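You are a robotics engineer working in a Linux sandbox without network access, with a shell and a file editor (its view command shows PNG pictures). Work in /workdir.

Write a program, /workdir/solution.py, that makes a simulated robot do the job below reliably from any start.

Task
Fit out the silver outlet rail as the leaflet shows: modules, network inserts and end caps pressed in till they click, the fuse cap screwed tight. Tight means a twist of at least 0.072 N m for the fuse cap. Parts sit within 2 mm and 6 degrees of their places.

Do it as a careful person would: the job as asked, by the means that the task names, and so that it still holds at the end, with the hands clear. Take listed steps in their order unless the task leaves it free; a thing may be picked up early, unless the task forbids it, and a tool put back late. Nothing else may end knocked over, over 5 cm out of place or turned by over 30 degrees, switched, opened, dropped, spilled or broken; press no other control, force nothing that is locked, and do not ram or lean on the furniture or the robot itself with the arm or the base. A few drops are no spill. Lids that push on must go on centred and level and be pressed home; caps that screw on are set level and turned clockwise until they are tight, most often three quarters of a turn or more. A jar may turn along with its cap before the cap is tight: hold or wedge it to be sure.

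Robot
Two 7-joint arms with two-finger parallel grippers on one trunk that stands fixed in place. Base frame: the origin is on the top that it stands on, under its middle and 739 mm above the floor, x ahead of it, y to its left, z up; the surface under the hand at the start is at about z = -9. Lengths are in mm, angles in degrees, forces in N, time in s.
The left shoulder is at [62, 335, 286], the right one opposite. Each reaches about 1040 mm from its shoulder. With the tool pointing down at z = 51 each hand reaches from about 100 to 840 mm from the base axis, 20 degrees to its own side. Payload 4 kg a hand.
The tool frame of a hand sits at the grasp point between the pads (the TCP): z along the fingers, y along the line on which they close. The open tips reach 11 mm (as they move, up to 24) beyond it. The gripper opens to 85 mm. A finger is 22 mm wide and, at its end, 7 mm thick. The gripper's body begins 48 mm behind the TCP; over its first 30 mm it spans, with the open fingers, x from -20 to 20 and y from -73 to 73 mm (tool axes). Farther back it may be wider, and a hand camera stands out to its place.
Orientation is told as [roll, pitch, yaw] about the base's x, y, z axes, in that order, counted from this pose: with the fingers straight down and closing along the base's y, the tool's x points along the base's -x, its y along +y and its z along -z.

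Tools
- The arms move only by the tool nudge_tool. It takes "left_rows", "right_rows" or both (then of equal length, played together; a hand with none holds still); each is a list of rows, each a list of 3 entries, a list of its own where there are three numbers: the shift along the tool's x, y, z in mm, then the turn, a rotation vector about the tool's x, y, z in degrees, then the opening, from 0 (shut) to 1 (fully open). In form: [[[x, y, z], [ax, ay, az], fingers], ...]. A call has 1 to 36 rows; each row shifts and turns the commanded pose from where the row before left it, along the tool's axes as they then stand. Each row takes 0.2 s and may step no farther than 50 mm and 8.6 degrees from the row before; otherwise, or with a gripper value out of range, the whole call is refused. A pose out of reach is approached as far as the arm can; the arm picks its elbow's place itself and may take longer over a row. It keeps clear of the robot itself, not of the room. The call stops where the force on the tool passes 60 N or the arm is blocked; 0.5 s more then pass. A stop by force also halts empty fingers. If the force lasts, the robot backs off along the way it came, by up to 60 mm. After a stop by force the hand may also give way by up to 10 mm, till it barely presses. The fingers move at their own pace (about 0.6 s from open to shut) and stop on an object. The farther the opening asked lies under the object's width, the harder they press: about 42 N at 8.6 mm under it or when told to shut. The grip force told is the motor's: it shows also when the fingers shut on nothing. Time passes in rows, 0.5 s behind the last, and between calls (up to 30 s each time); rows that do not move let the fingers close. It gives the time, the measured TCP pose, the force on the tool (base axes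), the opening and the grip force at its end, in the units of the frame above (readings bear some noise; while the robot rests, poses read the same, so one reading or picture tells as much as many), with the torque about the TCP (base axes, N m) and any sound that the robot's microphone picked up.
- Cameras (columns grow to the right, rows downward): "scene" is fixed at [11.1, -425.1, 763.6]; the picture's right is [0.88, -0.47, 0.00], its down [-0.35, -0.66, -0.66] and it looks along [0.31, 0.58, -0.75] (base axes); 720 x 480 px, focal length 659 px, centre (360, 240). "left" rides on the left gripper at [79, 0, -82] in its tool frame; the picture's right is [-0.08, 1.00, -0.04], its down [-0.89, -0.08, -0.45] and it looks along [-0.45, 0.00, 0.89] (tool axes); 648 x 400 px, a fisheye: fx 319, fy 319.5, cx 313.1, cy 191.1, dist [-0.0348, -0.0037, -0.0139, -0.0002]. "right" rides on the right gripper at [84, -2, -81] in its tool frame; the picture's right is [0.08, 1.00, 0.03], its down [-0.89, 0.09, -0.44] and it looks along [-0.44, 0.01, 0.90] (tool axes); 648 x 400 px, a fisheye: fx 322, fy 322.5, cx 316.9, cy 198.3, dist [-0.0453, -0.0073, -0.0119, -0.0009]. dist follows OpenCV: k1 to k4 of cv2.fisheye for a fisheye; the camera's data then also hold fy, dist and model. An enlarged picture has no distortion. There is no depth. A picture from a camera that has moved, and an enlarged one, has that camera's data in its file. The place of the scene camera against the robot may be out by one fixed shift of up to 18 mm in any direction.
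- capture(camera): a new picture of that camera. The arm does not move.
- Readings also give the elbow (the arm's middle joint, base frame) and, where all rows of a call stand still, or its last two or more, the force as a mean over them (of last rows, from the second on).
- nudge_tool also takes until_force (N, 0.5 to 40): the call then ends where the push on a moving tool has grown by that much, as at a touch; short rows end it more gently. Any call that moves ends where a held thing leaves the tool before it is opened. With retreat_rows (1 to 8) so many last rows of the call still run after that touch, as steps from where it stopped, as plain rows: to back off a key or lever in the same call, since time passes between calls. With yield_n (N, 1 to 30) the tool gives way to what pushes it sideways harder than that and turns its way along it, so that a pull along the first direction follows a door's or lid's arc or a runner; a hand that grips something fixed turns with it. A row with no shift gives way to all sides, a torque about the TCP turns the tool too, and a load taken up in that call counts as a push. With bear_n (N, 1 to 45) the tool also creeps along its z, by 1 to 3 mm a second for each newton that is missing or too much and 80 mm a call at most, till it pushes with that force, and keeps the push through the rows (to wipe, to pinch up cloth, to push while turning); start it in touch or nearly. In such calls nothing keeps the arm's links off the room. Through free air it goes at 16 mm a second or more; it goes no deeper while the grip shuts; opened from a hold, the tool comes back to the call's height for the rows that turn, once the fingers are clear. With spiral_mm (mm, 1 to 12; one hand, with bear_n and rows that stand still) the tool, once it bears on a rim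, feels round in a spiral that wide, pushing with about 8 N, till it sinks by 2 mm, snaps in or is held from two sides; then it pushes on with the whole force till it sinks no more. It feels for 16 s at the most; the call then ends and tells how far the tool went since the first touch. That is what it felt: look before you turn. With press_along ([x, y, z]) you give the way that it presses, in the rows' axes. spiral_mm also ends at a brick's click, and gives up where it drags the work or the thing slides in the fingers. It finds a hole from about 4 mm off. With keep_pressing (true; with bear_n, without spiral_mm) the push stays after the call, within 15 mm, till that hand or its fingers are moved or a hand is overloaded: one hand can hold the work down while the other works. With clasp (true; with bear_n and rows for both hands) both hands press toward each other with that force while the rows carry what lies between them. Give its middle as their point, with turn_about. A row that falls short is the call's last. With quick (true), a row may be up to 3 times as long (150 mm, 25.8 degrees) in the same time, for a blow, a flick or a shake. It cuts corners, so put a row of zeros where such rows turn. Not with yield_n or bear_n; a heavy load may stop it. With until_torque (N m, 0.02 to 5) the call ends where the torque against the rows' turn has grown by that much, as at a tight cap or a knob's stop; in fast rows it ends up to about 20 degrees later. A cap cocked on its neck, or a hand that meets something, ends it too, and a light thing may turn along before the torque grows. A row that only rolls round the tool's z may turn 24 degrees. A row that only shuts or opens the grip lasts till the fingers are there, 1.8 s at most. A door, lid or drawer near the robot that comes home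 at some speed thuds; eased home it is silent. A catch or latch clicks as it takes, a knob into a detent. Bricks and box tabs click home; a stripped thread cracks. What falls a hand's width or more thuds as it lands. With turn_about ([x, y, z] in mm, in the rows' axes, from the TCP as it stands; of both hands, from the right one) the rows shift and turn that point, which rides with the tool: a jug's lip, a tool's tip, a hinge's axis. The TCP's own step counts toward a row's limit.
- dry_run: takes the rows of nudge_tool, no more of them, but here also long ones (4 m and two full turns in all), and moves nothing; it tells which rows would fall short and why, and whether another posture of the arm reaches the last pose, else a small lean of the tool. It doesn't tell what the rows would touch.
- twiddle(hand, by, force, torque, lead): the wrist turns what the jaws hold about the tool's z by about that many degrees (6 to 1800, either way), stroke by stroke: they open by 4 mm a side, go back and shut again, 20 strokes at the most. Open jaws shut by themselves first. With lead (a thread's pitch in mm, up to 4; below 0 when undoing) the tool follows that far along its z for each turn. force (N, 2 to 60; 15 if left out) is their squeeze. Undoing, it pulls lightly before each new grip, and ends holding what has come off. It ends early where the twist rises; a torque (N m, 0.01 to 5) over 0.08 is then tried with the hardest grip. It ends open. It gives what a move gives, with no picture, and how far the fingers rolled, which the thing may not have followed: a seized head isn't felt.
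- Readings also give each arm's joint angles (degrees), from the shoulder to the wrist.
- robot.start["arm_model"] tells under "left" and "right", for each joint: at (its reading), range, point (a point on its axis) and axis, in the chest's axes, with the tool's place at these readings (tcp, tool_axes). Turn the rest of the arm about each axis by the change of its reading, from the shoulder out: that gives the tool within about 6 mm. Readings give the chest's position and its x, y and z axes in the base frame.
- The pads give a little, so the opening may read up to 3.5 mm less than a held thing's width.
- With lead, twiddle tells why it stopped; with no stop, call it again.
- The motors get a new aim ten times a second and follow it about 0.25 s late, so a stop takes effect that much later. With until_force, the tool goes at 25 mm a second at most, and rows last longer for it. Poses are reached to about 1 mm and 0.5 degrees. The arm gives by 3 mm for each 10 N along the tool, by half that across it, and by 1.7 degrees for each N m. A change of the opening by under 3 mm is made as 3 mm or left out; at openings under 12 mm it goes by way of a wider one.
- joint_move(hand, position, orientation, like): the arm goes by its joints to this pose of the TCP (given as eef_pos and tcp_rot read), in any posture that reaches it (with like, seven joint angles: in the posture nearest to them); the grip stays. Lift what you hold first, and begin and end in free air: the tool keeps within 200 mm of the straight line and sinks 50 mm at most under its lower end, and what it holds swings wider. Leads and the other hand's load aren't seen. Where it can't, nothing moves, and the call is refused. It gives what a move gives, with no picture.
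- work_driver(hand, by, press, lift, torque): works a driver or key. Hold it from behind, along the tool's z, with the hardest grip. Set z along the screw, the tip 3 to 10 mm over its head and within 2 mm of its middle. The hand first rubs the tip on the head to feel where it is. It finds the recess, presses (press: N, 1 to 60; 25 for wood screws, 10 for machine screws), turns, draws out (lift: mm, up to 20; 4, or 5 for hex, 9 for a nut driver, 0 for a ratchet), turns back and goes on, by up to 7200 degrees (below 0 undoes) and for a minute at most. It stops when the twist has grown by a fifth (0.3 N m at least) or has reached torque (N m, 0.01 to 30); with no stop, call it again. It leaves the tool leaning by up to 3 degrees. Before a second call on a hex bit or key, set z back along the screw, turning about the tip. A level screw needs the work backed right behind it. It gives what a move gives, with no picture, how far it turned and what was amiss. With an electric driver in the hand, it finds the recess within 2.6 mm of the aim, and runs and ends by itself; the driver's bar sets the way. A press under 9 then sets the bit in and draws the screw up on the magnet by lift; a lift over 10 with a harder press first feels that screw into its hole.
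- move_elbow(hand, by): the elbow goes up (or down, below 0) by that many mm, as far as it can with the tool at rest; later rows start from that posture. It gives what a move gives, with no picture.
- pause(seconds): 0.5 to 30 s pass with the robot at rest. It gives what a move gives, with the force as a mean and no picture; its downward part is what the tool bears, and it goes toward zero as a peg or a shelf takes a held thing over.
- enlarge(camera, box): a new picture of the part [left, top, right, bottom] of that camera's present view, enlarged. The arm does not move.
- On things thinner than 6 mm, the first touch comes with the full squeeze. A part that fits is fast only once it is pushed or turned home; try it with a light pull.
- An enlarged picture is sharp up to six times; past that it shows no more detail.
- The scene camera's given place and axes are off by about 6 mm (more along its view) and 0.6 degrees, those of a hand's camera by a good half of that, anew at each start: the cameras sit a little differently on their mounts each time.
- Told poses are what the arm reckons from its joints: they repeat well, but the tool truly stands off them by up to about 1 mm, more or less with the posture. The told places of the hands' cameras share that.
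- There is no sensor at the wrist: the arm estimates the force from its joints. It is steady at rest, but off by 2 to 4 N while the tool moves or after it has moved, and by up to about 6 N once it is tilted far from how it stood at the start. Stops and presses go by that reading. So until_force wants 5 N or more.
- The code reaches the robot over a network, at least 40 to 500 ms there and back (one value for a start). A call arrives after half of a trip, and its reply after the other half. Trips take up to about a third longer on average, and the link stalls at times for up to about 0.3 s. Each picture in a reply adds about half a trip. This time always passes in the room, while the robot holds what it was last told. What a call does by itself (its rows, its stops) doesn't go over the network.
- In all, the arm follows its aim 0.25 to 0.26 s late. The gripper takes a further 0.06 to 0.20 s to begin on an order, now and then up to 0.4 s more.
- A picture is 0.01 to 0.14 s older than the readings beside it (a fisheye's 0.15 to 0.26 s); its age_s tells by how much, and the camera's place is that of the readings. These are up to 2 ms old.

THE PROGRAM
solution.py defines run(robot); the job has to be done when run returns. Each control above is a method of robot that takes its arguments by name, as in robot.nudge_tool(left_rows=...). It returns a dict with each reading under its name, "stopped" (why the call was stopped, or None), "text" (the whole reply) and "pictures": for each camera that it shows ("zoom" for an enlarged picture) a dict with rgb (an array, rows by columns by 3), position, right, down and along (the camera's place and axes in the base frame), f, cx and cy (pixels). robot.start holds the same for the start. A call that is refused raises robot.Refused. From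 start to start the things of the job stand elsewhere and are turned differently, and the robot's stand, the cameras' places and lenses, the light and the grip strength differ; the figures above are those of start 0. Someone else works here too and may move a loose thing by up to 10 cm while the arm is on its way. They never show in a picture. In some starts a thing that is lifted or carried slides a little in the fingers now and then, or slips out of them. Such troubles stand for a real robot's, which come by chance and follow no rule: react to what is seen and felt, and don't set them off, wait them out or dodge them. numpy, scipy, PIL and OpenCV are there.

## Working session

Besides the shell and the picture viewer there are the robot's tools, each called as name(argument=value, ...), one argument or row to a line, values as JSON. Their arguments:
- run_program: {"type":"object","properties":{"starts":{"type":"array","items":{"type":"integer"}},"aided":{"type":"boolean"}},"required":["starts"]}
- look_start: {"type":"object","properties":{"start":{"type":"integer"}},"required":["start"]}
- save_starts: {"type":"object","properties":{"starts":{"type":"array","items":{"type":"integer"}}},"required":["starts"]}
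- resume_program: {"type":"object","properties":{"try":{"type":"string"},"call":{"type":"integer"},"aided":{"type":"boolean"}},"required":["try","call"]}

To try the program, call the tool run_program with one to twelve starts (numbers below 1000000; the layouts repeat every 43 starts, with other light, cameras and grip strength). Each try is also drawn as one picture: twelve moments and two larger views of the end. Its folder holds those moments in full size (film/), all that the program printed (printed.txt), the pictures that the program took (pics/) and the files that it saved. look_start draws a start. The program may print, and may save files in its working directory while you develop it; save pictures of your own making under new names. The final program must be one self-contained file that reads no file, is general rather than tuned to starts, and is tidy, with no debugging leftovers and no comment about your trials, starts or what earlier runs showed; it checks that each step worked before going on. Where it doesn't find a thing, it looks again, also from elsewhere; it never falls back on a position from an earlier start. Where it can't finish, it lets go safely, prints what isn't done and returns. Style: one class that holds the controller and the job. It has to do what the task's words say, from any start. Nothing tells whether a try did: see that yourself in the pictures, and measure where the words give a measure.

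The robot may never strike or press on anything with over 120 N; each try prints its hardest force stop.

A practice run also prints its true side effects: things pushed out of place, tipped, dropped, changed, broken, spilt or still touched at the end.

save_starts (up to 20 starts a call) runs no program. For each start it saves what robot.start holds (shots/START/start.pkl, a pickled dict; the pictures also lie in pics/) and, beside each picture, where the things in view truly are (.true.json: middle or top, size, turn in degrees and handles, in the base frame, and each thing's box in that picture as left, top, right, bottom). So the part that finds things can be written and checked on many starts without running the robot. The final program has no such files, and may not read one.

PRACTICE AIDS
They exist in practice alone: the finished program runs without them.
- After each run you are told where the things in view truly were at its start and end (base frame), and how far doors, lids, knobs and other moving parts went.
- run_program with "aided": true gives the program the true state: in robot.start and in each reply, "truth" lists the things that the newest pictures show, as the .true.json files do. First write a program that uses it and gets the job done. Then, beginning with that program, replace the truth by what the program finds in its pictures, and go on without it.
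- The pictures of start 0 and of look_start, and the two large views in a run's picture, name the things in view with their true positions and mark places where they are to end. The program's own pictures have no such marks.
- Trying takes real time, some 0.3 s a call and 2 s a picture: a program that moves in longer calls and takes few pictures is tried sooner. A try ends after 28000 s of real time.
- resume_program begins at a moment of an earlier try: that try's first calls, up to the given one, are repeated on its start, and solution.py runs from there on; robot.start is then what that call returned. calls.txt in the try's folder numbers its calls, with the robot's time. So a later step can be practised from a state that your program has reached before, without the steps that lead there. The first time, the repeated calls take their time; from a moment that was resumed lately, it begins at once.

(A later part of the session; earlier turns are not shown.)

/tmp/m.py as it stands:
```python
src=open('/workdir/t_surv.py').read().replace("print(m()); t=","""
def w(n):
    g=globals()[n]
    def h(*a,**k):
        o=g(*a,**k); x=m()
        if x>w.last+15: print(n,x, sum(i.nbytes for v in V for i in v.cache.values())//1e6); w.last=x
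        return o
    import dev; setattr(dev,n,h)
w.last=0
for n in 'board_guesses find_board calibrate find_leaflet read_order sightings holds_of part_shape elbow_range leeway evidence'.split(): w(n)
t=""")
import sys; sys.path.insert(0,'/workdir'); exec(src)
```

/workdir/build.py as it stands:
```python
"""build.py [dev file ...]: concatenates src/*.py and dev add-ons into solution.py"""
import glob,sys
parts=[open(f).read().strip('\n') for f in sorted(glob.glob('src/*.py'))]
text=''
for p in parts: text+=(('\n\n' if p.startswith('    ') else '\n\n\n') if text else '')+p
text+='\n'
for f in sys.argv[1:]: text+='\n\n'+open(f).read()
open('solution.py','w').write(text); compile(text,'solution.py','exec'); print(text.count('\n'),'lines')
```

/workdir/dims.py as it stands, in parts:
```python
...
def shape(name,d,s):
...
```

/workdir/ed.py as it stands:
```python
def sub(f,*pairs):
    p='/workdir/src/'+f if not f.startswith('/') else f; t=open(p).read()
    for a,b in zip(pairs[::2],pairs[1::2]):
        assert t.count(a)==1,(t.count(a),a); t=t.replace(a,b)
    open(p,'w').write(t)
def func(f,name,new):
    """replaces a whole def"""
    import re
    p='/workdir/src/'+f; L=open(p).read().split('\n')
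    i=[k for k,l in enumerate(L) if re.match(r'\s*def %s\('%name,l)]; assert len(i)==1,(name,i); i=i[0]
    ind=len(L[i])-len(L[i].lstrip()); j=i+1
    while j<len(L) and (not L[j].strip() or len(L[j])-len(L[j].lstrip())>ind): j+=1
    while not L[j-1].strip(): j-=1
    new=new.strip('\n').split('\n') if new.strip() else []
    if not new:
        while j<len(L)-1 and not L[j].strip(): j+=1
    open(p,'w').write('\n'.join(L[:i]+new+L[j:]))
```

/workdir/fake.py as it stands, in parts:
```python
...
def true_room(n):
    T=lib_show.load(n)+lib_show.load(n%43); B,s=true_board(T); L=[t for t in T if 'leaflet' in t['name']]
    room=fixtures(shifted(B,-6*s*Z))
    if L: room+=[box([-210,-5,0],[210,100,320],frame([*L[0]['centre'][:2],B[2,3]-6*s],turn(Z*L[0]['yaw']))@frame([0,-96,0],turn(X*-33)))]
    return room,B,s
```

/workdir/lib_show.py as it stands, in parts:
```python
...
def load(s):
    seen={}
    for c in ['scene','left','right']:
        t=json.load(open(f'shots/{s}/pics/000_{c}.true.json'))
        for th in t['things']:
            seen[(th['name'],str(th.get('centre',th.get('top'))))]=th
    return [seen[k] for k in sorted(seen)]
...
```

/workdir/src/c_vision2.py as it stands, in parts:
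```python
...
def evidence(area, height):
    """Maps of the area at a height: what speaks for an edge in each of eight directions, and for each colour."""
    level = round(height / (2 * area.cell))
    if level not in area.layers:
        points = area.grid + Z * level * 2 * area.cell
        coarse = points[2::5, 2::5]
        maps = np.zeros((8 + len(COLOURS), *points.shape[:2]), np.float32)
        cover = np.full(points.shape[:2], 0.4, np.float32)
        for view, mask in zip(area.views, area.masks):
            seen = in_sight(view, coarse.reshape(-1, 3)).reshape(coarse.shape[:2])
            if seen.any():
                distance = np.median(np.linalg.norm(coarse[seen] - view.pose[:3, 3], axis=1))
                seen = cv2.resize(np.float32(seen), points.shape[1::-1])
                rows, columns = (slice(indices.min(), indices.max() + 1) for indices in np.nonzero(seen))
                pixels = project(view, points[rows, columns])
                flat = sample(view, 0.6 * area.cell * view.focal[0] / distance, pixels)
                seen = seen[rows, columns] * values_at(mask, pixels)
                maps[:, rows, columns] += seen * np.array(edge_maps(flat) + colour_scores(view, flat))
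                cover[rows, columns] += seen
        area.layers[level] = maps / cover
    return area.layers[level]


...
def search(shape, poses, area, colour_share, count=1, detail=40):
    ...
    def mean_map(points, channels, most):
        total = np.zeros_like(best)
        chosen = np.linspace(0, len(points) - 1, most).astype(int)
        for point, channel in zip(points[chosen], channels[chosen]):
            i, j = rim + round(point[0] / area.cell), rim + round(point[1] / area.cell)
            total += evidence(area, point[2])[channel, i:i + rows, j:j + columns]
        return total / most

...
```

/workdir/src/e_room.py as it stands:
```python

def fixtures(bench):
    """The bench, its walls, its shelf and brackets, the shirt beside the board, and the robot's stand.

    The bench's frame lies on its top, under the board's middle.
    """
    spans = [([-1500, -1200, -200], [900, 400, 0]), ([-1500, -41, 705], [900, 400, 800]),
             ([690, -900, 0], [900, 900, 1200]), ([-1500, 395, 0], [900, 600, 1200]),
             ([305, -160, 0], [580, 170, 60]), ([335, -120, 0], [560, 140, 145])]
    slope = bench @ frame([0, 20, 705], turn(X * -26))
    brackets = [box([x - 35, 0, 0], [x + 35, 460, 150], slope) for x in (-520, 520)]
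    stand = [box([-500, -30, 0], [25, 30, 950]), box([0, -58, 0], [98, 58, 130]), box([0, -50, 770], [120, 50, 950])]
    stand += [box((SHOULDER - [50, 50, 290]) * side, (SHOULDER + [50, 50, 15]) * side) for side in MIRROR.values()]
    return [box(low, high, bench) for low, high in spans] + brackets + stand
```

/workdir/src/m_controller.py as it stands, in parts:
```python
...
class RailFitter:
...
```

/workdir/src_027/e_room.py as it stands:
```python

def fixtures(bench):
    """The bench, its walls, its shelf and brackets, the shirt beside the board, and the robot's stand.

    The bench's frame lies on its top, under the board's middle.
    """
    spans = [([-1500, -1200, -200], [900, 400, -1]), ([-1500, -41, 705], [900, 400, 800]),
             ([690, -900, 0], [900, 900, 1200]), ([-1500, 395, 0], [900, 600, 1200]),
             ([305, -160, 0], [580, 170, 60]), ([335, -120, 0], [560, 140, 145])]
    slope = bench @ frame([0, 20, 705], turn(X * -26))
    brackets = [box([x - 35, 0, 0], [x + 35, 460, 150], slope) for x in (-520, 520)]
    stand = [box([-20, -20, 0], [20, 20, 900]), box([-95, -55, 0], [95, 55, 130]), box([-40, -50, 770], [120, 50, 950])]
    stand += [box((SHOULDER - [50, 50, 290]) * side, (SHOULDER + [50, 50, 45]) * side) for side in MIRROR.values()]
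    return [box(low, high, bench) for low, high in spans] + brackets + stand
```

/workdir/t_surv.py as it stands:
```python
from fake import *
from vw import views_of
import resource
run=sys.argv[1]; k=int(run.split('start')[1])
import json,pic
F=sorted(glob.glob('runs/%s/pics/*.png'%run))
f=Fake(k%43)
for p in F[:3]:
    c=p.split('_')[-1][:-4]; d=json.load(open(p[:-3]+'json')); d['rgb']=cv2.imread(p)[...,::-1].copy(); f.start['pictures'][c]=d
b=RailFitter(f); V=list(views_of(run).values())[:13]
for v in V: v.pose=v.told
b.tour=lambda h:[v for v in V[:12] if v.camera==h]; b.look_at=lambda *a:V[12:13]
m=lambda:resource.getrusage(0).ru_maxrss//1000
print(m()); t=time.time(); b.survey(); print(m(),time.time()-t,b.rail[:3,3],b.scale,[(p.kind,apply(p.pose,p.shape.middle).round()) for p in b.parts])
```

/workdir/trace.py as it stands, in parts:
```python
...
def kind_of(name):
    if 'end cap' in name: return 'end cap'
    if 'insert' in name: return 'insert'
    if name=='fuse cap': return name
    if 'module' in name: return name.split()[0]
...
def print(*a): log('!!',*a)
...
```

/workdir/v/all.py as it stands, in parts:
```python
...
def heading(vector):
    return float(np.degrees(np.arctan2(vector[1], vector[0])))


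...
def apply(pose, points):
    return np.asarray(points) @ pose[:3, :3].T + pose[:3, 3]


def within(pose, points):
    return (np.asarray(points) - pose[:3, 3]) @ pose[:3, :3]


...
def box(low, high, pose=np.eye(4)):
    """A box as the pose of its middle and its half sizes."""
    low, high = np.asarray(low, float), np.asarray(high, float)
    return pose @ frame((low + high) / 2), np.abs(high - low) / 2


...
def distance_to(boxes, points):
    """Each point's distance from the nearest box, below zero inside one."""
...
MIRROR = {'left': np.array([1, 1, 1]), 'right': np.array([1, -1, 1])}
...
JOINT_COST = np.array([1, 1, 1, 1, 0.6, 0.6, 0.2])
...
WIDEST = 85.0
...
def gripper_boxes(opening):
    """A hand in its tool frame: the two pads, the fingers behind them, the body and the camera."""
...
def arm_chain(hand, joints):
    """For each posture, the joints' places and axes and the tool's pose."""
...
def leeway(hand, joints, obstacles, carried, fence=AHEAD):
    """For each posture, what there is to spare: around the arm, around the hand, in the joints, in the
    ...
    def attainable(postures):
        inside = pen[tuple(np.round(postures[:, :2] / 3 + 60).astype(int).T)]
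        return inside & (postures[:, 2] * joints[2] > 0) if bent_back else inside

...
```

```bash
cd /workdir; python - <<'E'
from ed import *
func('m_controller.py','find_berths','''
    def find_berths(self, hand):
        """Postures in which an arm is off the board and out of the other's way, the best first."""
        def spare(obstacles):
            return np.vstack([leeway(hand, some, obstacles, gripper_boxes(WIDEST))
                              for some in np.array_split(joints, len(joints) // 400 + 1)])

        joints = self.random.uniform([-165, -80, -165, 50, 0, 30, 0], [165, 80, 165, 130, 0, 100, 0], (200000, 7))
        joints = joints[self.attainable[hand](joints)][:20000]
        tools = arm_chain(hand, joints)[2]
        joints = joints[(tools[:, 2, 2] < -0.75) & (tools[:, 2, 3] > self.ceiling + 70)]
        joints = joints[(spare(self.room) > [30, 200, 0, 0, 0, 60]).all(1)]
        if len(joints) == 0:
            return self.joints(hand)[None]
        work = [box([-300, -190, 0], [300, 200, 700], self.board), box([0, 0, 0], [500, -400, 700] * MIRROR[hand])]
        distance = (spare(work)[:, :2] / [1, 8]).min(1)
        bends = np.abs(joints - [-20, 30, -30, 100, 0, 70, 0]) @ JOINT_COST + 400 * (joints[:, 1] < 0)
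        return joints[np.argsort(bends - 3 * distance.clip(max=90))[:6]]
''')
E
python /tmp/m.py 028_start103 | cut -c1-100 | tail -4 &
cat > /tmp/b.py <<'E'
import sys; sys.path.insert(0,'/workdir')
import t_plan; from t_plan import *
import resource
_t=RailFitter.next_carry
def nc(s,p,seat):
    try: return _t(s,p,seat)
    except Setback as e:
        print(within(s.board,apply(p.pose,p.shape.middle)),p.pose,s.scale,resource.getrusage(0).ru_maxrss//1000)
        for o in s.parts: print(o.kind,within(s.board,apply(o.pose,o.shape.middle)),bool(o.seat))
        print([distance_to([r],apply(p.pose,p.shape.middle)) for r in s.room]); sys.exit()
RailFitter.next_carry=nc
exec('if 1:'+open('t_plan.py').read().split("if __name__=='__main__':")[1])
E
python /tmp/b.py 6; wait
```

```text
[284.39 104.44   1.4 ] [[   0.      0.71    0.71  416.91]
 [  -0.      0.71   -0.71 -270.91]
 [  -1.      0.      0.      1.  ]
 [   0.      0.      0.      1.  ]] 0.9333333333333333 140
black [-126.    -70.     27.72] True
end cap [180.82 102.8    8.59] False
end cap [-229.28   86.7     8.59] False
fuse cap [-98.   -70.    45.13] True
green [ 56.   -70.    26.32] True
grey [-98.   -70.    26.32] True
insert [119.   -80.73  41.49] True
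insert [284.39 104.44   1.4 ] False
red [ 21.   -70.    26.32] True
teal [119.   -70.    26.32] True
white [-63.   -70.    26.32] True
white [-21.   -70.    26.32] True
yellow [ 84.   -70.    26.32] True
[array(7., dtype=float32), array(698., dtype=float32), array(405.61, dtype=float32), array(290.56, dtype=float32), array(20.61, dtype=float32), array(50.61, dtype=float32), array(969.78, dtype=float32), array(623.5, dtype=float32), array(469.79, dtype=float32), array(393.29, dtype=float32), array(857.77, dtype=float32), array(640.28, dtype=float32), array(314.01, dtype=float32), array(91.15, dtype=float32)]
evidence 379 115.0
evidence 397 115.0
evidence 416 115.0
428 42.55329704284668 [233.96  51.82   1.24] 0.9429207878032886 [('black', array([326., -48.,  18.])
```

```bash
cd /workdir; python /tmp/m.py 028_start103 | cut -c1-30 | tr '\n' ';' & cd /workdir; cat > /tmp/b.py <<'E'
import sys; sys.path.insert(0,'/workdir')
from t_plan import *
R=[];S=[];names=set()
for n in range(87):
    T=lib_show.load(n); _,B,s=true_room(n)
    for t in T:
        c=within(B,t['centre']); names.add(t['name'])
        if kind_of(t['name']): R.append((*c.round(),n))
        elif 'shirt' in t['name']: S.append((*c.round(),*t['size'],t['yaw']-heading(B[:3,0]),t['foot_top_z'][1],n))
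R=np.array(R);S=np.array(S); print(names); print(R[np.argsort(-R[:,0])[:12]].tolist()); print(R.min(0),R.max(0)); print(S[np.argsort(S[:,0])[:6]]); print(S.min(0),S.max(0))
E
python /tmp/b.py; wait
```

```text
evidence 147 0.0;evidence 163 0.0;calibrate 256 101.0;evidence 273 105.0;evidence 297 106.0;evidence 314 106.0;find_leaflet 340 115.0;evidence 360 115.0;evidence 378 115.0;evidence 396 115.0;evidence 415 115.0;428 40.48643207550049 [233.96 ;Traceback (most recent call last):
  File "/tmp/b.py", line 9, in <module>
    elif 'shirt' in t['name']: S.append((*c.round(),*t['size'],t['yaw']-heading(B[:3,0]),t['foot_top_z'][1],n))
                                                     ~^^^^^^^^
KeyError: 'size'
```

```bash
cd /workdir; sed -i "s/\*t\['size'\],t\['yaw'\]-heading(B\[:3,0\]),t\['foot_top_z'\]\[1\],n/n/" /tmp/b.py; python /tmp/b.py; python - <<'E'
import cv2,numpy as np,glob
ims=[cv2.resize(cv2.imread(glob.glob(f'/workdir/shots/{n}/pics/*{c}.png')[0]),(648,400)) for n in (6,49) for c in ('right','scene')]
cv2.imwrite('/workdir/v/a.png',np.vstack([np.hstack(ims[:2]),np.hstack(ims[2:])]))
E
```

```text
{'teal t-shirt', 'white mains module', 'network insert', 'grey fuse module', 'outlet rail', 'teal data module', 'outlet kit board', 'red backup module', 'green charger module', 'yellow video module', 'blue end cap', 'fuse cap', 'outlet rail leaflet', 'black switch module'}
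[[286.0, -70.0, 1.0, 83.0], [286.0, -70.0, 1.0, 40.0], [285.0, 26.0, 1.0, 24.0], [285.0, -110.0, 3.0, 61.0], [285.0, -110.0, 3.0, 18.0], [285.0, 26.0, 1.0, 67.0], [284.0, 104.0, 1.0, 6.0], [284.0, 104.0, 1.0, 49.0], [283.0, 15.0, 1.0, 64.0], [282.0, 14.0, 1.0, 21.0], [278.0, 101.0, 1.0, 41.0], [277.0, 101.0, 1.0, 84.0]]
[-324. -110.    0.    0.] [286. 184.  21.  86.]
[[415. -19.  35.   3.]
 [415. -23.  35.  23.]
 [415. -17.  35.  61.]
 [415. -20.  35.  46.]
 [415. -23.  35.  66.]
 [415. -23.  35.  86.]]
[415. -23.  35.   1.] [417. -16.  35.  86.]
```

View /workdir/v/a.png

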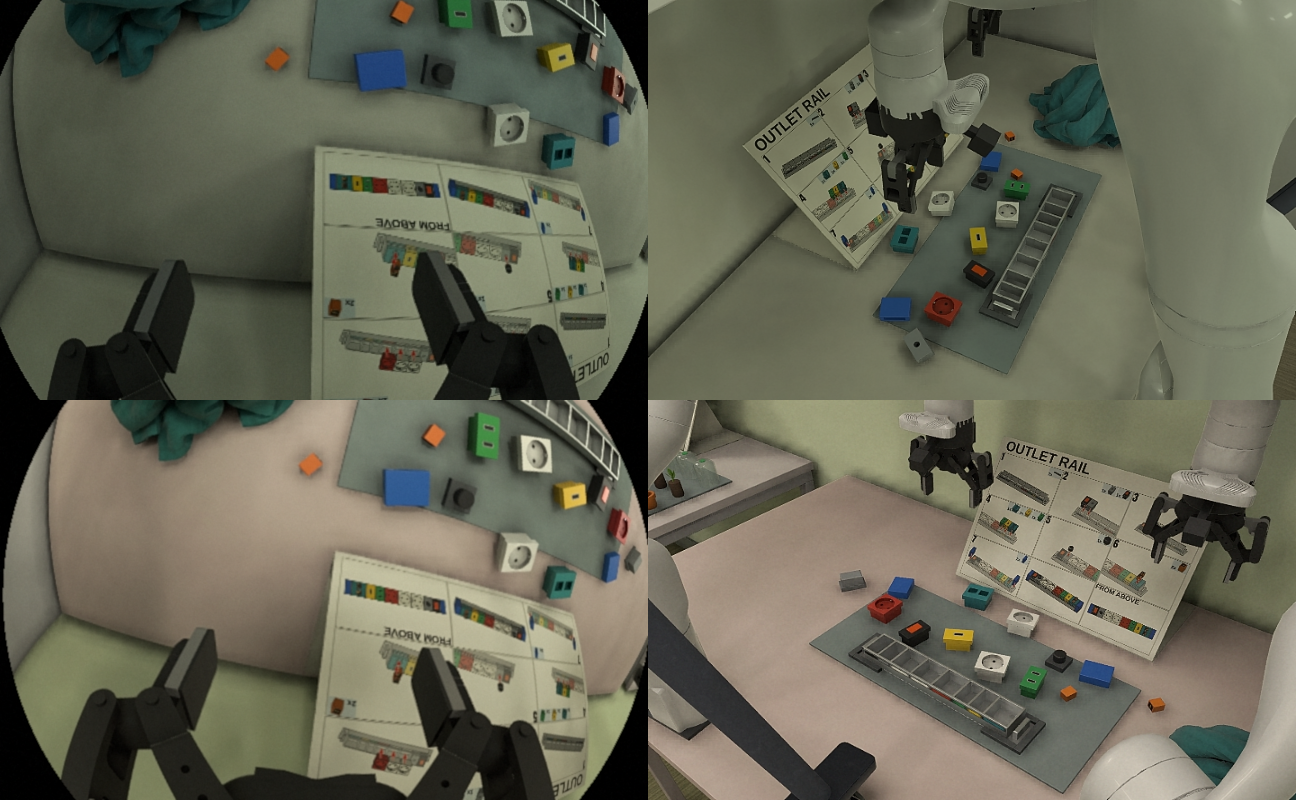

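```bash
cd /workdir; python - <<'E'
from ed import *
sub('e_room.py',"([305, -160, 0], [580, 170, 60]), ([335, -120, 0], [560, 140, 145])]",
"([315, -160, 0], [580, 170, 28]), ([342, -150, 0], [570, 150, 95]), ([365, -120, 0], [560, 140, 145])]")
sub('c_vision2.py',"area.layers[level] = maps / cover","area.layers[level] = np.int8(100 * maps / cover)",
"""        total = np.zeros_like(best)
""","""        total = np.zeros(best.shape, np.int16)
""","return total / most","return total / np.float32(100 * most)")
E
python /tmp/m.py 028_start103 | cut -c1-600 | tail -3 & python t_plan.py 6 40 18 24; wait
```

```text
6 cpu 30 t 269 j 37| ins l 0>0 a190 c2 D1; ins l 45>-45 a87 c6 D0; ins r 0>0 a190 c2 D1; ins r -35>55 a86 c6 D0; J3 end l -40>50 a190 c6; end l -40>50 a190 c4 D0;
evidence 317 115.0
evidence 336 115.0
342 38.76955318450928 [233.96  51.82   1.24] 0.9429207878032886 [('black', array([326., -48.,  18.])), ('grey', array([390., 229.,  17.])), ('white', array([441.,  45.,  15.])), ('white', array([393., 112.,  17.])), ('red', array([322., 305.,  18.])), ('green', array([321., 106.,  16.])), ('yellow', array([306., 172.,  17.])), ('teal', array([302.,  30.,  17.])), ('fuse cap', array([ 420., -172.,   13.])), ('insert', array([369., -82.,  12.])), ('insert', array([ 316., -178.,    8.])), ('end cap', array([276., 242.,  10.])), ('end cap', array([ 457., -107.,   10.]))]
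40 cpu 29 t 198 j 20| ins l 0>0 a190 c3 D1; ins l -35>55 a86 c6 D0; ins l 50>-40 a92 c6 D0; end l -40>50 a190 c6; end l -35>55 a142 c5 D0;
18 cpu 35 t 273 j 48| bla l -29>55 a120 c6; ins r 45>-45 a87 c6 D0; ins r 0>0 a160 c2 D1; ins r 45>-45 a87 c6 D0; end l 0>0 a286 c3 D1; end l -40>50 a190 c6; end l -40>50 a190 c4 D0;
24 cpu 126 t 254 j 23| bla l -39>45 a190 c5; fus l 60>-30 a55 c7 D1 82s; fus l 2>2 a110 c2 D1 13s; fus l 45>-45 a91 c5 D0; ins l 0>0 a190 c2 D1; ins l -35>55 a86 c5 D0; ins l -10>-10 a114 c3 D1; ins l -35>55 a86 c5 D0; end l -30>60 a248 c4 D0; end l 0>0 a320 c2 D1; end l -35>55 a221 c4 D0;
```

```bash
cd /workdir; python build.py trace.py; rm -rf runs/028_start10[0-2] runs/028_start10[4-9]
```

```text
2081 lines
```

run_program(
  starts=[100,101,102,104,105,107,110],
  aided=true,
)

```text
start 100: the program ran to its end; ended at 1385 s after 659 calls; force stops 0; side effects: none; picture: runs/029_start100/film.png
truly, at the start (base frame, mm): black switch module middle [299.0, -256.0, 22.0], turned 95.0 degrees; grey fuse module middle [373.0, 75.0, 20.0], turned -8.0 degrees; white mains module middle [307.0, 42.0, 20.0], turned -94.0 degrees; white mains module middle [394.0, -98.0, 20.0], turned -121.0 degrees; red backup module middle [378.0, -203.0, 20.0], turned 39.0 degrees; green charger module middle [298.0, -106.0, 20.0], turned 37.0 degrees; yellow video module middle [292.0, -24.0, 20.0], turned 124.0 degrees; teal data module middle [305.0, -188.0, 20.0], turned 159.0 degrees; fuse cap middle [373.0, -284.0, 19.0], turned -23.0 degrees; network insert middle [311.0, -315.0, 11.0], turned -46.0 degrees; blue end cap middle [435.0, 59.0, 12.0], turned -4.0 degrees; network insert middle [231.0, -347.0, 11.0], turned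 -94.0 degrees; blue end cap middle [278.0, -421.0, 13.0], turned -63.0 degrees; outlet rail leaflet middle [573.0, -170.0, 130.0], turned -94.0 degrees; outlet kit board middle [280.0, -150.0, 7.0], turned -94.0 degrees; outlet rail middle [203.0, -145.0, 21.0], turned -94.0 degrees
truly, at the end (base frame, mm): black switch module middle [213.0, -10.0, 34.0], turned 86.0 degrees; grey fuse module middle [211.0, -41.0, 33.0], turned -94.0 degrees; white mains module middle [208.0, -79.0, 33.0], turned -94.0 degrees; white mains module middle [205.0, -124.0, 33.0], turned -94.0 degrees; red backup module middle [202.0, -170.0, 33.0], turned 86.0 degrees; green charger module middle [200.0, -208.0, 33.0], turned 86.0 degrees; yellow video module middle [198.0, -239.0, 33.0], turned 86.0 degrees; teal data module middle [196.0, -277.0, 33.0], turned 86.0 degrees; fuse cap middle [211.0, -41.0, 53.0], turned -102.0 degrees; network insert middle [207.0, -278.0, 49.0], turned 86.0 degrees; blue end cap middle [214.0, 17.0, 29.0], turned 86.0 degrees; network insert middle [184.0, -276.0, 49.0], turned 86.0 degrees; blue end cap middle [193.0, -312.0, 29.0], turned 87.0 degrees; teal t-shirt middle [233.0, -564.0, 39.0], its own corners (two of the hem, then the upper outer ends) [[365.0, -617.0, -1.0], [231.0, -583.0, -1.0], [323.0, -493.0, 1.0], [297.0, -647.0, -1.0]], the middle of its top edge [94.0, -546.0, 7.0], 13% lying open; rooting pot middle [320.0, 774.0, 22.0], turned -94.0 degrees; plant cutting middle [396.0, 769.0, 44.0], turned 116.0 degrees

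start 101: the program ran to its end; ended at 1173 s after 515 calls; force stops 0; side effects: none; picture: runs/029_start101/film.png
truly, at the start (base frame, mm): black switch module middle [366.0, -170.0, 10.0], turned -76.0 degrees; grey fuse module middle [214.0, 139.0, 13.0], turned 27.0 degrees; white mains module middle [419.0, -98.0, 13.0], turned 32.0 degrees; white mains module middle [334.0, -115.0, 13.0], turned 36.0 degrees; red backup module middle [232.0, 76.0, 13.0], turned 101.0 degrees; green charger module middle [289.0, 175.0, 13.0], turned -49.0 degrees; yellow video module middle [295.0, -61.0, 13.0], turned -155.0 degrees; teal data module middle [389.0, 4.0, 13.0], turned 90.0 degrees; fuse cap middle [521.0, -116.0, 4.0], turned 158.0 degrees; network insert middle [409.0, -238.0, 7.0], turned 77.0 degrees; blue end cap middle [311.0, 99.0, 16.0], turned 13.0 degrees; network insert middle [384.0, -335.0, 4.0], turned -61.0 degrees; blue end cap middle [487.0, -207.0, 5.0], turned 122.0 degrees; teal t-shirt middle [502.0, -465.0, 32.0], its own corners (two of the hem, then the upper outer ends) [[642.0, -433.0, -8.0], [512.0, -481.0, -8.0], [537.0, -355.0, -7.0], [602.0, -497.0, -8.0]], the middle of its top edge [378.0, -528.0, 0.0], 13% lying open; outlet rail leaflet middle [544.0, 73.0, 123.0], turned -58.0 degrees
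truly, at the end (base frame, mm): black switch module middle [177.0, -20.0, 26.0], turned -60.0 degrees; grey fuse module middle [192.0, -45.0, 24.0], turned -60.0 degrees; white mains module middle [233.0, -115.0, 24.0], turned 120.0 degrees; white mains module middle [210.0, -77.0, 24.0], turned 121.0 degrees; red backup module middle [255.0, -152.0, 24.0], turned 121.0 degrees; green charger module middle [273.0, -184.0, 25.0], turned -60.0 degrees; yellow video module middle [288.0, -209.0, 24.0], turned 120.0 degrees; teal data module middle [306.0, -241.0, 25.0], turned 120.0 degrees; fuse cap middle [192.0, -45.0, 43.0], turned 175.0 degrees; network insert middle [297.0, -246.0, 41.0], turned 120.0 degrees; blue end cap middle [164.0, 2.0, 20.0], turned 120.0 degrees; network insert middle [316.0, -235.0, 41.0], turned -60.0 degrees; blue end cap middle [323.0, -269.0, 20.0], turned -60.0 degrees; teal t-shirt middle [502.0, -465.0, 32.0], its own corners (two of the hem, then the upper outer ends) [[642.0, -433.0, -8.0], [512.0, -481.0, -8.0], [537.0, -355.0, -7.0], [602.0, -497.0, -8.0]], the middle of its top edge [378.0, -528.0, 0.0], 13% lying open

start 102: the program ran to its end; ended at 1942 s after 1011 calls; force stops 0; side effects: pressed on wall shelf with the arm or base; picture: runs/029_start102/film.png
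truly, at the start (base frame, mm): black switch module middle [289.0, -57.0, 16.0], turned 110.0 degrees; grey fuse module middle [278.0, -201.0, 15.0], turned -64.0 degrees; white mains module middle [263.0, 108.0, 15.0], turned 103.0 degrees; white mains module middle [277.0, -130.0, 15.0], turned 91.0 degrees; red backup module middle [350.0, -149.0, 15.0], turned -95.0 degrees; green charger module middle [302.0, 15.0, 15.0], turned 105.0 degrees; yellow video module middle [293.0, 177.0, 13.0], turned 154.0 degrees; teal data module middle [411.0, -38.0, 12.0], turned 84.0 degrees; fuse cap middle [418.0, -339.0, 12.0], turned 119.0 degrees; network insert middle [420.0, -226.0, 3.0], turned 25.0 degrees; blue end cap middle [363.0, 113.0, 8.0], turned -65.0 degrees; network insert middle [242.0, -359.0, 6.0], turned -122.0 degrees; blue end cap middle [352.0, -287.0, 8.0], turned 119.0 degrees; outlet rail leaflet middle [565.0, -127.0, 125.0], turned -85.0 degrees; teal t-shirt middle [294.0, -519.0, 34.0], its own corners (two of the hem, then the upper outer ends) [[434.0, -547.0, -6.0], [296.0, -537.0, -6.0], [370.0, -433.0, -5.0], [372.0, -589.0, -6.0]], the middle of its top edge [154.0, -525.0, 2.0], 13% lying open; outlet kit board middle [267.0, -103.0, 1.0], turned -84.0 degrees
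truly, at the end (base frame, mm): black switch module middle [181.0, 18.0, 28.0], turned 96.0 degrees; grey fuse module middle [184.0, -11.0, 26.0], turned -84.0 degrees; white mains module middle [193.0, -91.0, 27.0], turned 96.0 degrees; white mains module middle [188.0, -48.0, 26.0], turned 96.0 degrees; red backup module middle [198.0, -135.0, 26.0], turned -83.0 degrees; green charger module middle [202.0, -172.0, 26.0], turned 96.0 degrees; yellow video module middle [206.0, -201.0, 26.0], turned 96.0 degrees; teal data module middle [210.0, -237.0, 26.0], turned 96.0 degrees; fuse cap middle [184.0, -11.0, 46.0], turned -10.0 degrees; network insert middle [221.0, -236.0, 42.0], turned -84.0 degrees; blue end cap middle [178.0, 44.0, 23.0], turned 96.0 degrees; network insert middle [198.0, -239.0, 42.0], turned 96.0 degrees; blue end cap middle [213.0, -271.0, 23.0], turned 96.0 degrees; teal t-shirt middle [294.0, -519.0, 34.0], its own corners (two of the hem, then the upper outer ends) [[434.0, -547.0, -6.0], [296.0, -537.0, -6.0], [370.0, -433.0, -5.0], [372.0, -589.0, -6.0]], the middle of its top edge [154.0, -525.0, 2.0], 13% lying open

start 104: the program ran to its end; ended at 1460 s after 643 calls; force stops 0; side effects: pw end is still touched; pw board was pushed out of place; picture: runs/029_start104/film.png
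truly, at the start (base frame, mm): black switch module middle [373.0, -11.0, 17.0], turned 167.0 degrees; grey fuse module middle [498.0, 209.0, 16.0], turned 72.0 degrees; white mains module middle [436.0, 39.0, 19.0], turned 174.0 degrees; white mains module middle [335.0, 74.0, 19.0], turned -122.0 degrees; red backup module middle [358.0, 272.0, 19.0], turned 10.0 degrees; green charger module middle [357.0, 131.0, 19.0], turned -80.0 degrees; yellow video module middle [372.0, 206.0, 19.0], turned -155.0 degrees; teal data module middle [496.0, 125.0, 13.0], turned -179.0 degrees; fuse cap middle [330.0, 10.0, 16.0], turned 33.0 degrees; network insert middle [310.0, -101.0, 11.0], turned 106.0 degrees; blue end cap middle [517.0, 357.0, 7.0], turned -143.0 degrees; network insert middle [420.0, -187.0, 5.0], turned -43.0 degrees; blue end cap middle [192.0, -167.0, 7.0], turned -97.0 degrees; outlet rail leaflet middle [624.0, 61.0, 131.0], turned -99.0 degrees; outlet kit board middle [342.0, 100.0, 6.0], turned -98.0 degrees; outlet rail middle [272.0, 109.0, 19.0], turned -98.0 degrees
truly, at the end (base frame, mm): black switch module middle [283.0, 335.0, 34.0], turned -94.0 degrees; grey fuse module middle [281.0, 307.0, 33.0], turned 86.0 degrees; white mains module middle [275.0, 231.0, 36.0], turned -94.0 degrees; white mains module middle [278.0, 273.0, 34.0], turned -93.0 degrees; red backup module middle [273.0, 189.0, 37.0], turned 86.0 degrees; green charger module middle [271.0, 154.0, 38.0], turned -94.0 degrees; yellow video module middle [269.0, 126.0, 39.0], turned -94.0 degrees; teal data module middle [266.0, 92.0, 40.0], turned 87.0 degrees; fuse cap middle [280.0, 308.0, 53.0], turned 118.0 degrees; network insert middle [255.0, 93.0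, 55.0], turned 86.0 degrees; blue end cap middle [284.0, 360.0, 28.0], turned 86.0 degrees; network insert middle [276.0, 92.0, 56.0], turned 86.0 degrees; blue end cap middle [256.0, 7.0, 170.0], turned -96.0 degrees; outlet rail middle [274.0, 210.0, 26.0], turned -94.0 degrees; outlet kit board middle [356.0, 263.0, 6.0], turned -101.0 degrees; teal t-shirt middle [266.0, -310.0, 39.0], its own corners (two of the hem, then the upper outer ends) [[395.0, -371.0, 0.0], [263.0, -328.0, -1.0], [361.0, -245.0, 1.0], [324.0, -397.0, -1.0]], the middle of its top edge [129.0, -282.0, 7.0], 13% lying open
CRASH ValueError('operands could not be broadcast together with shapes (98,98) (98,97) (98,98) ')

start 105: the program ran to its end; ended at 1373 s after 605 calls; force stops 0; side effects: none; picture: runs/029_start105/film.png
truly, at the start (base frame, mm): black switch module middle [344.0, -86.0, 19.0], turned -93.0 degrees; grey fuse module middle [451.0, -32.0, 17.0], turned 109.0 degrees; white mains module middle [384.0, 97.0, 17.0], turned -19.0 degrees; white mains module middle [421.0, -204.0, 17.0], turned -82.0 degrees; red backup module middle [310.0, -182.0, 17.0], turned -91.0 degrees; green charger module middle [341.0, -245.0, 17.0], turned -76.0 degrees; yellow video module middle [378.0, 5.0, 17.0], turned -94.0 degrees; teal data module middle [453.0, -130.0, 17.0], turned 40.0 degrees; fuse cap middle [414.0, -286.0, 16.0], turned -95.0 degrees; network insert middle [329.0, -308.0, 11.0], turned -141.0 degrees; blue end cap middle [478.0, 40.0, 9.0], turned -5.0 degrees; network insert middle [270.0, -402.0, 8.0], turned -145.0 degrees; blue end cap middle [371.0, -328.0, 10.0], turned 159.0 degrees; outlet rail leaflet middle [615.0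, -174.0, 127.0], turned -95.0 degrees; teal t-shirt middle [267.0, -562.0, 35.0], its own corners (two of the hem, then the upper outer ends) [[399.0, -617.0, -4.0], [265.0, -580.0, -5.0], [359.0, -492.0, -3.0], [330.0, -646.0, -5.0]], the middle of its top edge [129.0, -541.0, 3.0], 13% lying open; outlet kit board middle [322.0, -149.0, 3.0], turned -95.0 degrees
truly, at the end (base frame, mm): black switch module middle [257.0, -7.0, 31.0], turned -95.0 degrees; grey fuse module middle [254.0, -38.0, 30.0], turned 85.0 degrees; white mains module middle [247.0, -123.0, 30.0], turned -95.0 degrees; white mains module middle [251.0, -76.0, 30.0], turned -95.0 degrees; red backup module middle [243.0, -169.0, 30.0], turned -95.0 degrees; green charger module middle [239.0, -208.0, 30.0], turned -95.0 degrees; yellow video module middle [237.0, -239.0, 30.0], turned -95.0 degrees; teal data module middle [233.0, -278.0, 30.0], turned 85.0 degrees; fuse cap middle [254.0, -38.0, 50.0], turned 6.0 degrees; network insert middle [221.0, -276.0, 47.0], turned -95.0 degrees; blue end cap middle [230.0, -313.0, 26.0], turned 85.0 degrees; network insert middle [245.0, -279.0, 47.0], turned -95.0 degrees; blue end cap middle [260.0, 21.0, 26.0], turned 85.0 degrees; teal t-shirt middle [267.0, -562.0, 35.0], its own corners (two of the hem, then the upper outer ends) [[399.0, -617.0, -4.0], [265.0, -580.0, -5.0], [359.0, -492.0, -3.0], [330.0, -646.0, -5.0]], the middle of its top edge [129.0, -541.0, 3.0], 13% lying open

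start 107: the program ran to its end; ended at 1331 s after 613 calls; force stops 0; side effects: none; picture: runs/029_start107/film.png
truly, at the start (base frame, mm): black switch module middle [458.0, -93.0, 9.0], turned 18.0 degrees; grey fuse module middle [454.0, 311.0, 9.0], turned -161.0 degrees; white mains module middle [333.0, 303.0, 13.0], turned -113.0 degrees; white mains module middle [403.0, -23.0, 15.0], turned -154.0 degrees; red backup module middle [309.0, -16.0, 15.0], turned -30.0 degrees; green charger module middle [326.0, 144.0, 15.0], turned -121.0 degrees; yellow video module middle [365.0, 78.0, 15.0], turned -166.0 degrees; teal data module middle [422.0, 160.0, 15.0], turned 23.0 degrees; fuse cap middle [395.0, -194.0, 12.0], turned 108.0 degrees; network insert middle [419.0, -148.0, 6.0], turned 96.0 degrees; blue end cap middle [430.0, 232.0, 6.0], turned 3.0 degrees; network insert middle [333.0, -256.0, 0.0], turned 164.0 degrees; blue end cap middle [303.0, -154.0, 8.0], turned 7.0 degrees; teal t-shirt middle [309.0, -391.0, 34.0], its own corners (two of the hem, then the upper outer ends) [[447.0, -427.0, -6.0], [310.0, -410.0, -6.0], [390.0, -310.0, -5.0], [383.0, -466.0, -6.0]], the middle of its top edge [169.0, -390.0, 2.0], 13% lying open; outlet kit board middle [305.0, 25.0, 2.0], turned -87.0 degrees; outlet rail middle [232.0, 21.0, 15.0], turned -87.0 degrees
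truly, at the end (base frame, mm): black switch module middle [226.0, 152.0, 28.0], turned -87.0 degrees; grey fuse module middle [227.0, 123.0, 27.0], turned 93.0 degrees; white mains module middle [231.0, 42.0, 27.0], turned 93.0 degrees; white mains module middle [229.0, 86.0, 27.0], turned -88.0 degrees; red backup module middle [233.0, -2.0, 27.0], turned -87.0 degrees; green charger module middle [235.0, -38.0, 27.0], turned -87.0 degrees; yellow video module middle [237.0, -68.0, 27.0], turned -87.0 degrees; teal data module middle [239.0, -105.0, 27.0], turned 93.0 degrees; fuse cap middle [227.0, 123.0, 46.0], turned -117.0 degrees; network insert middle [250.0, -104.0, 43.0], turned 93.0 degrees; blue end cap middle [224.0, 179.0, 23.0], turned 93.0 degrees; network insert middle [227.0, -105.0, 43.0], turned 93.0 degrees; blue end cap middle [240.0, -138.0, 23.0], turned 93.0 degrees; teal t-shirt middle [309.0, -391.0, 34.0], its own corners (two of the hem, then the upper outer ends) [[447.0, -427.0, -6.0], [310.0, -410.0, -6.0], [390.0, -310.0, -5.0], [383.0, -466.0, -6.0]], the middle of its top edge [169.0, -390.0, 2.0], 13% lying open; clear dome middle [394.0, 956.0, 32.0], turned -87.0 degrees; plant cutting middle [310.0, 952.0, 39.0], turned 123.0 degrees

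start 110: the program ran to its end; ended at 1578 s after 724 calls; force stops 0; side effects: none; picture: runs/029_start110/film.png
truly, at the start (base frame, mm): black switch module middle [188.0, -282.0, 13.0], turned 102.0 degrees; grey fuse module middle [491.0, 87.0, 9.0], turned -4.0 degrees; white mains module middle [371.0, 134.0, 15.0], turned -48.0 degrees; white mains module middle [384.0, -122.0, 15.0], turned 106.0 degrees; red backup module middle [302.0, -128.0, 15.0], turned 30.0 degrees; green charger module middle [361.0, -30.0, 15.0], turned 162.0 degrees; yellow video module middle [355.0, 237.0, 9.0], turned 168.0 degrees; teal data module middle [443.0, -31.0, 15.0], turned 40.0 degrees; fuse cap middle [470.0, -180.0, 6.0], turned 85.0 degrees; network insert middle [262.0, -274.0, 6.0], turned -97.0 degrees; blue end cap middle [442.0, 142.0, 8.0], turned -4.0 degrees; network insert middle [291.0, -345.0, 0.0], turned -32.0 degrees; blue end cap middle [374.0, -261.0, 8.0], turned 164.0 degrees; outlet rail leaflet middle [604.0, -113.0, 126.0], turned -100.0 degrees; teal t-shirt middle [224.0, -467.0, 34.0], its own corners (two of the hem, then the upper outer ends) [[352.0, -532.0, -5.0], [221.0, -485.0, -6.0], [321.0, -405.0, -4.0], [281.0, -556.0, -6.0]], the middle of its top edge [88.0, -435.0, 2.0], 13% lying open; outlet kit board middle [310.0, -59.0, 2.0], turned -99.0 degrees
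truly, at the end (base frame, mm): black switch module middle [262.0, 82.0, 29.0], turned 80.0 degrees; grey fuse module middle [256.0, 53.0, 27.0], turned 80.0 degrees; white mains module middle [250.0, 16.0, 27.0], turned -99.0 degrees; white mains module middle [243.0, -28.0, 27.0], turned 81.0 degrees; red backup module middle [235.0, -72.0, 27.0], turned 80.0 degrees; green charger module middle [229.0, -109.0, 27.0], turned 80.0 degrees; yellow video module middle [224.0, -138.0, 27.0], turned 80.0 degrees; teal data module middle [218.0, -175.0, 27.0], turned 80.0 degrees; fuse cap middle [256.0, 53.0, 47.0], turned 170.0 degrees; network insert middle [206.0, -173.0, 43.0], turned 80.0 degrees; blue end cap middle [266.0, 109.0, 23.0], turned 80.0 degrees; network insert middle [229.0, -177.0, 43.0], turned 80.0 degrees; blue end cap middle [212.0, -209.0, 23.0], turned 80.0 degrees; teal t-shirt middle [224.0, -467.0, 34.0], its own corners (two of the hem, then the upper outer ends) [[352.0, -532.0, -5.0], [221.0, -485.0, -6.0], [321.0, -405.0, -4.0], [281.0, -556.0, -6.0]], the middle of its top edge [88.0, -435.0, 2.0], 13% lying open; rooting pot middle [439.0, 857.0, 17.0], turned -99.0 degrees; plant cutting middle [513.0, 845.0, 39.0], turned 111.0 degrees
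```

```bash
cd /workdir; for d in runs/029*; do echo $d $(grep -o "[0-9]*MB" $d/log.txt | tail -1); grep -n "^!!\|leant\|REFUSED\|HOOK" $d/log.txt | cut -c1-230 | head -24; done
```

```text
runs/029_start100 338MB
741:!! The rail is fitted out.
runs/029_start101 370MB
62:!! black: the fingers did not close on it
598:!! The rail is fitted out.
runs/029_start102 341MB
299:#238 REFUSED nudge_tool right the right arm touched something 0 [ 29.  45. -61. 124.  57.  47. -60.]
300:!! fuse cap: the right arm touched something
312:#248 REFUSED twiddle right the right arm touched something 0 [  29.   43.  -58.  123.   54.   46. -146.]
313:!! fuse cap: the right arm touched something
330:#264 607s command<command move_ r by=-40 [183.0, -11.1, 87.7] [0.2, -0.1, 66.5] F [0.8, 0.0, -0.2] op 34.0 ['the right forearm leant on something, up to 39 N']
331:#264 REFUSED nudge_tool right the right arm touched something 0 [  25.   44.  -65.  122. -125.  -51.  -58.]
332:!! fuse cap: the right arm touched something
344:#275 626s command<command move_ r by=-40 [177.5, -10.4, 86.6] [0.0, -0.1, -22.4] F [-0.8, 0.1, -0.1] op 34.0 ['right hand out of reach, approached as far as the arm can: row 1', 'the right forearm leant on something, up to 51 
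345:#275 REFUSED nudge_tool right the right arm touched something 0 [  38.   34.  -45.  123. -142.  -39. -131.]
346:!! fuse cap: the right arm touched something
348:#277 628s command<command move_ r by=-40 [175.4, -8.2, 87.8] [0.3, -0.2, -21.6] F [-0.5, 0.2, -0.5] op 34.0 ['right hand out of reach, approached as far as the arm can: row 1', 'the right forearm leant on something, up to 55 N
349:#277 REFUSED nudge_tool right the right arm touched something 0 [  38.   34.  -45.  123. -141.  -39. -132.]
350:#279 630s command<command move_ r by=-40 [173.3, -7.5, 88.7] [0.5, -0.3, -21.2] F [-1.2, 0.2, 0.0] op 34.0 ['right hand out of reach, approached as far as the arm can: row 1', 'the right forearm leant on something, up to 58 N'
351:#279 REFUSED nudge_tool left the right arm touched something 0 [-97.  28. -34. 100.  -1.  88.   2.]
352:#281 632s command<command move_ r by=-40 [172.5, -5.6, 89.9] [0.8, -0.5, -21.0] F [-0.9, 0.2, -0.4] op 34.0 ['right hand out of reach, approached as far as the arm can: row 1', 'the right forearm leant on something, up to 58 N
353:#281 REFUSED nudge_tool right the right arm touched something 0 [  38.   34.  -46.  123. -140.  -39. -133.]
354:#283 633s command<command move_ r by=-40 [171.7, -4.3, 91.7] [0.9, -0.9, -20.7] F [0.1, -0.3, -0.4] op 34.0 ['right hand out of reach, approached as far as the arm can: row 1', 'the right forearm leant on something, up to 62 N
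355:#283 REFUSED nudge_tool left the right arm touched something 0 [-97.  28. -34. 100.  -1.  88.   2.]
356:#285 636s command<command move_ r by=-40 [162.3, -5.4, 83.4] [1.0, -1.0, -20.5] F [-0.6, 0.1, 1.3] op 34.0 ['right hand out of reach, approached as far as the arm can: row 1', 'the right forearm leant on something, up to 60 N'
357:#285 REFUSED nudge_tool right the right arm touched something 0 [  40.   34.  -46.  124. -137.  -38. -137.]
360:#289 641s command<command move_ r by=-40 [159.4, 16.4, 81.0] [4.1, -1.0, -18.7] F [-0.6, 0.7, -0.2] op 34.0 ['right hand out of reach, approached as far as the arm can: row 1', 'the right forearm leant on something, up to 66 N
361:#289 REFUSED joint_move right the right arm touched something [  58.   23.  -32.  113. -126.  -21. -128.] [  41.   36.  -48.  124. -131.  -37. -142.]
364:#292 REFUSED joint_move right the right arm touched something [  13.   41.  -60.  119. -117.  -23. -117.] [  33.   43.  -62.  124. -118.  -46. -152.]
665:!! end cap: it does not stand in its seat
runs/029_start104 342MB
599:!! end cap: it does not go in
711:!! end cap: it does not stand in its seat
runs/029_start105 341MB
111:#89 REFUSED nudge_tool left it slipped out of the fingers 0 [ 28.  60. -76.  94.  60.  76. -24.]
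113:!! white: it slipped out of the fingers
242:#184 REFUSED nudge_tool left it slipped out of the fingers 0 [ 42.  53. -16.  66.  15.  63. -99.]
245:!! teal: it slipped out of the fingers
477:#366 REFUSED nudge_tool left it slipped out of the fingers 0 [ 49.  68. -68.  58.  61.  85.  87.]
479:!! insert: it slipped out of the fingers
538:#413 REFUSED nudge_tool right it slipped out of the fingers 0 [  30.   48.  -51.  105.   80.   66. -109.]
540:!! end cap: it slipped out of the fingers
692:!! The rail is fitted out.
runs/029_start107 333MB
64:#56 REFUSED joint_move left joint_move was refused: it found no way there; nothing moved [ 23.  60. -65. 100.  30. 109. 120.] [ 10.  49. -90. 132.  53.  78.  32.]
612:!! end cap: it is not where it was
695:!! The rail is fitted out.
runs/029_start110 347MB
70:!! black: it is not where it was
689:#546 REFUSED nudge_tool left it slipped out of the fingers 0 [ 32.  66. -66.  69.  55.  60.  73.]
691:!! end cap: it slipped out of the fingers
816:!! The rail is fitted out.
```

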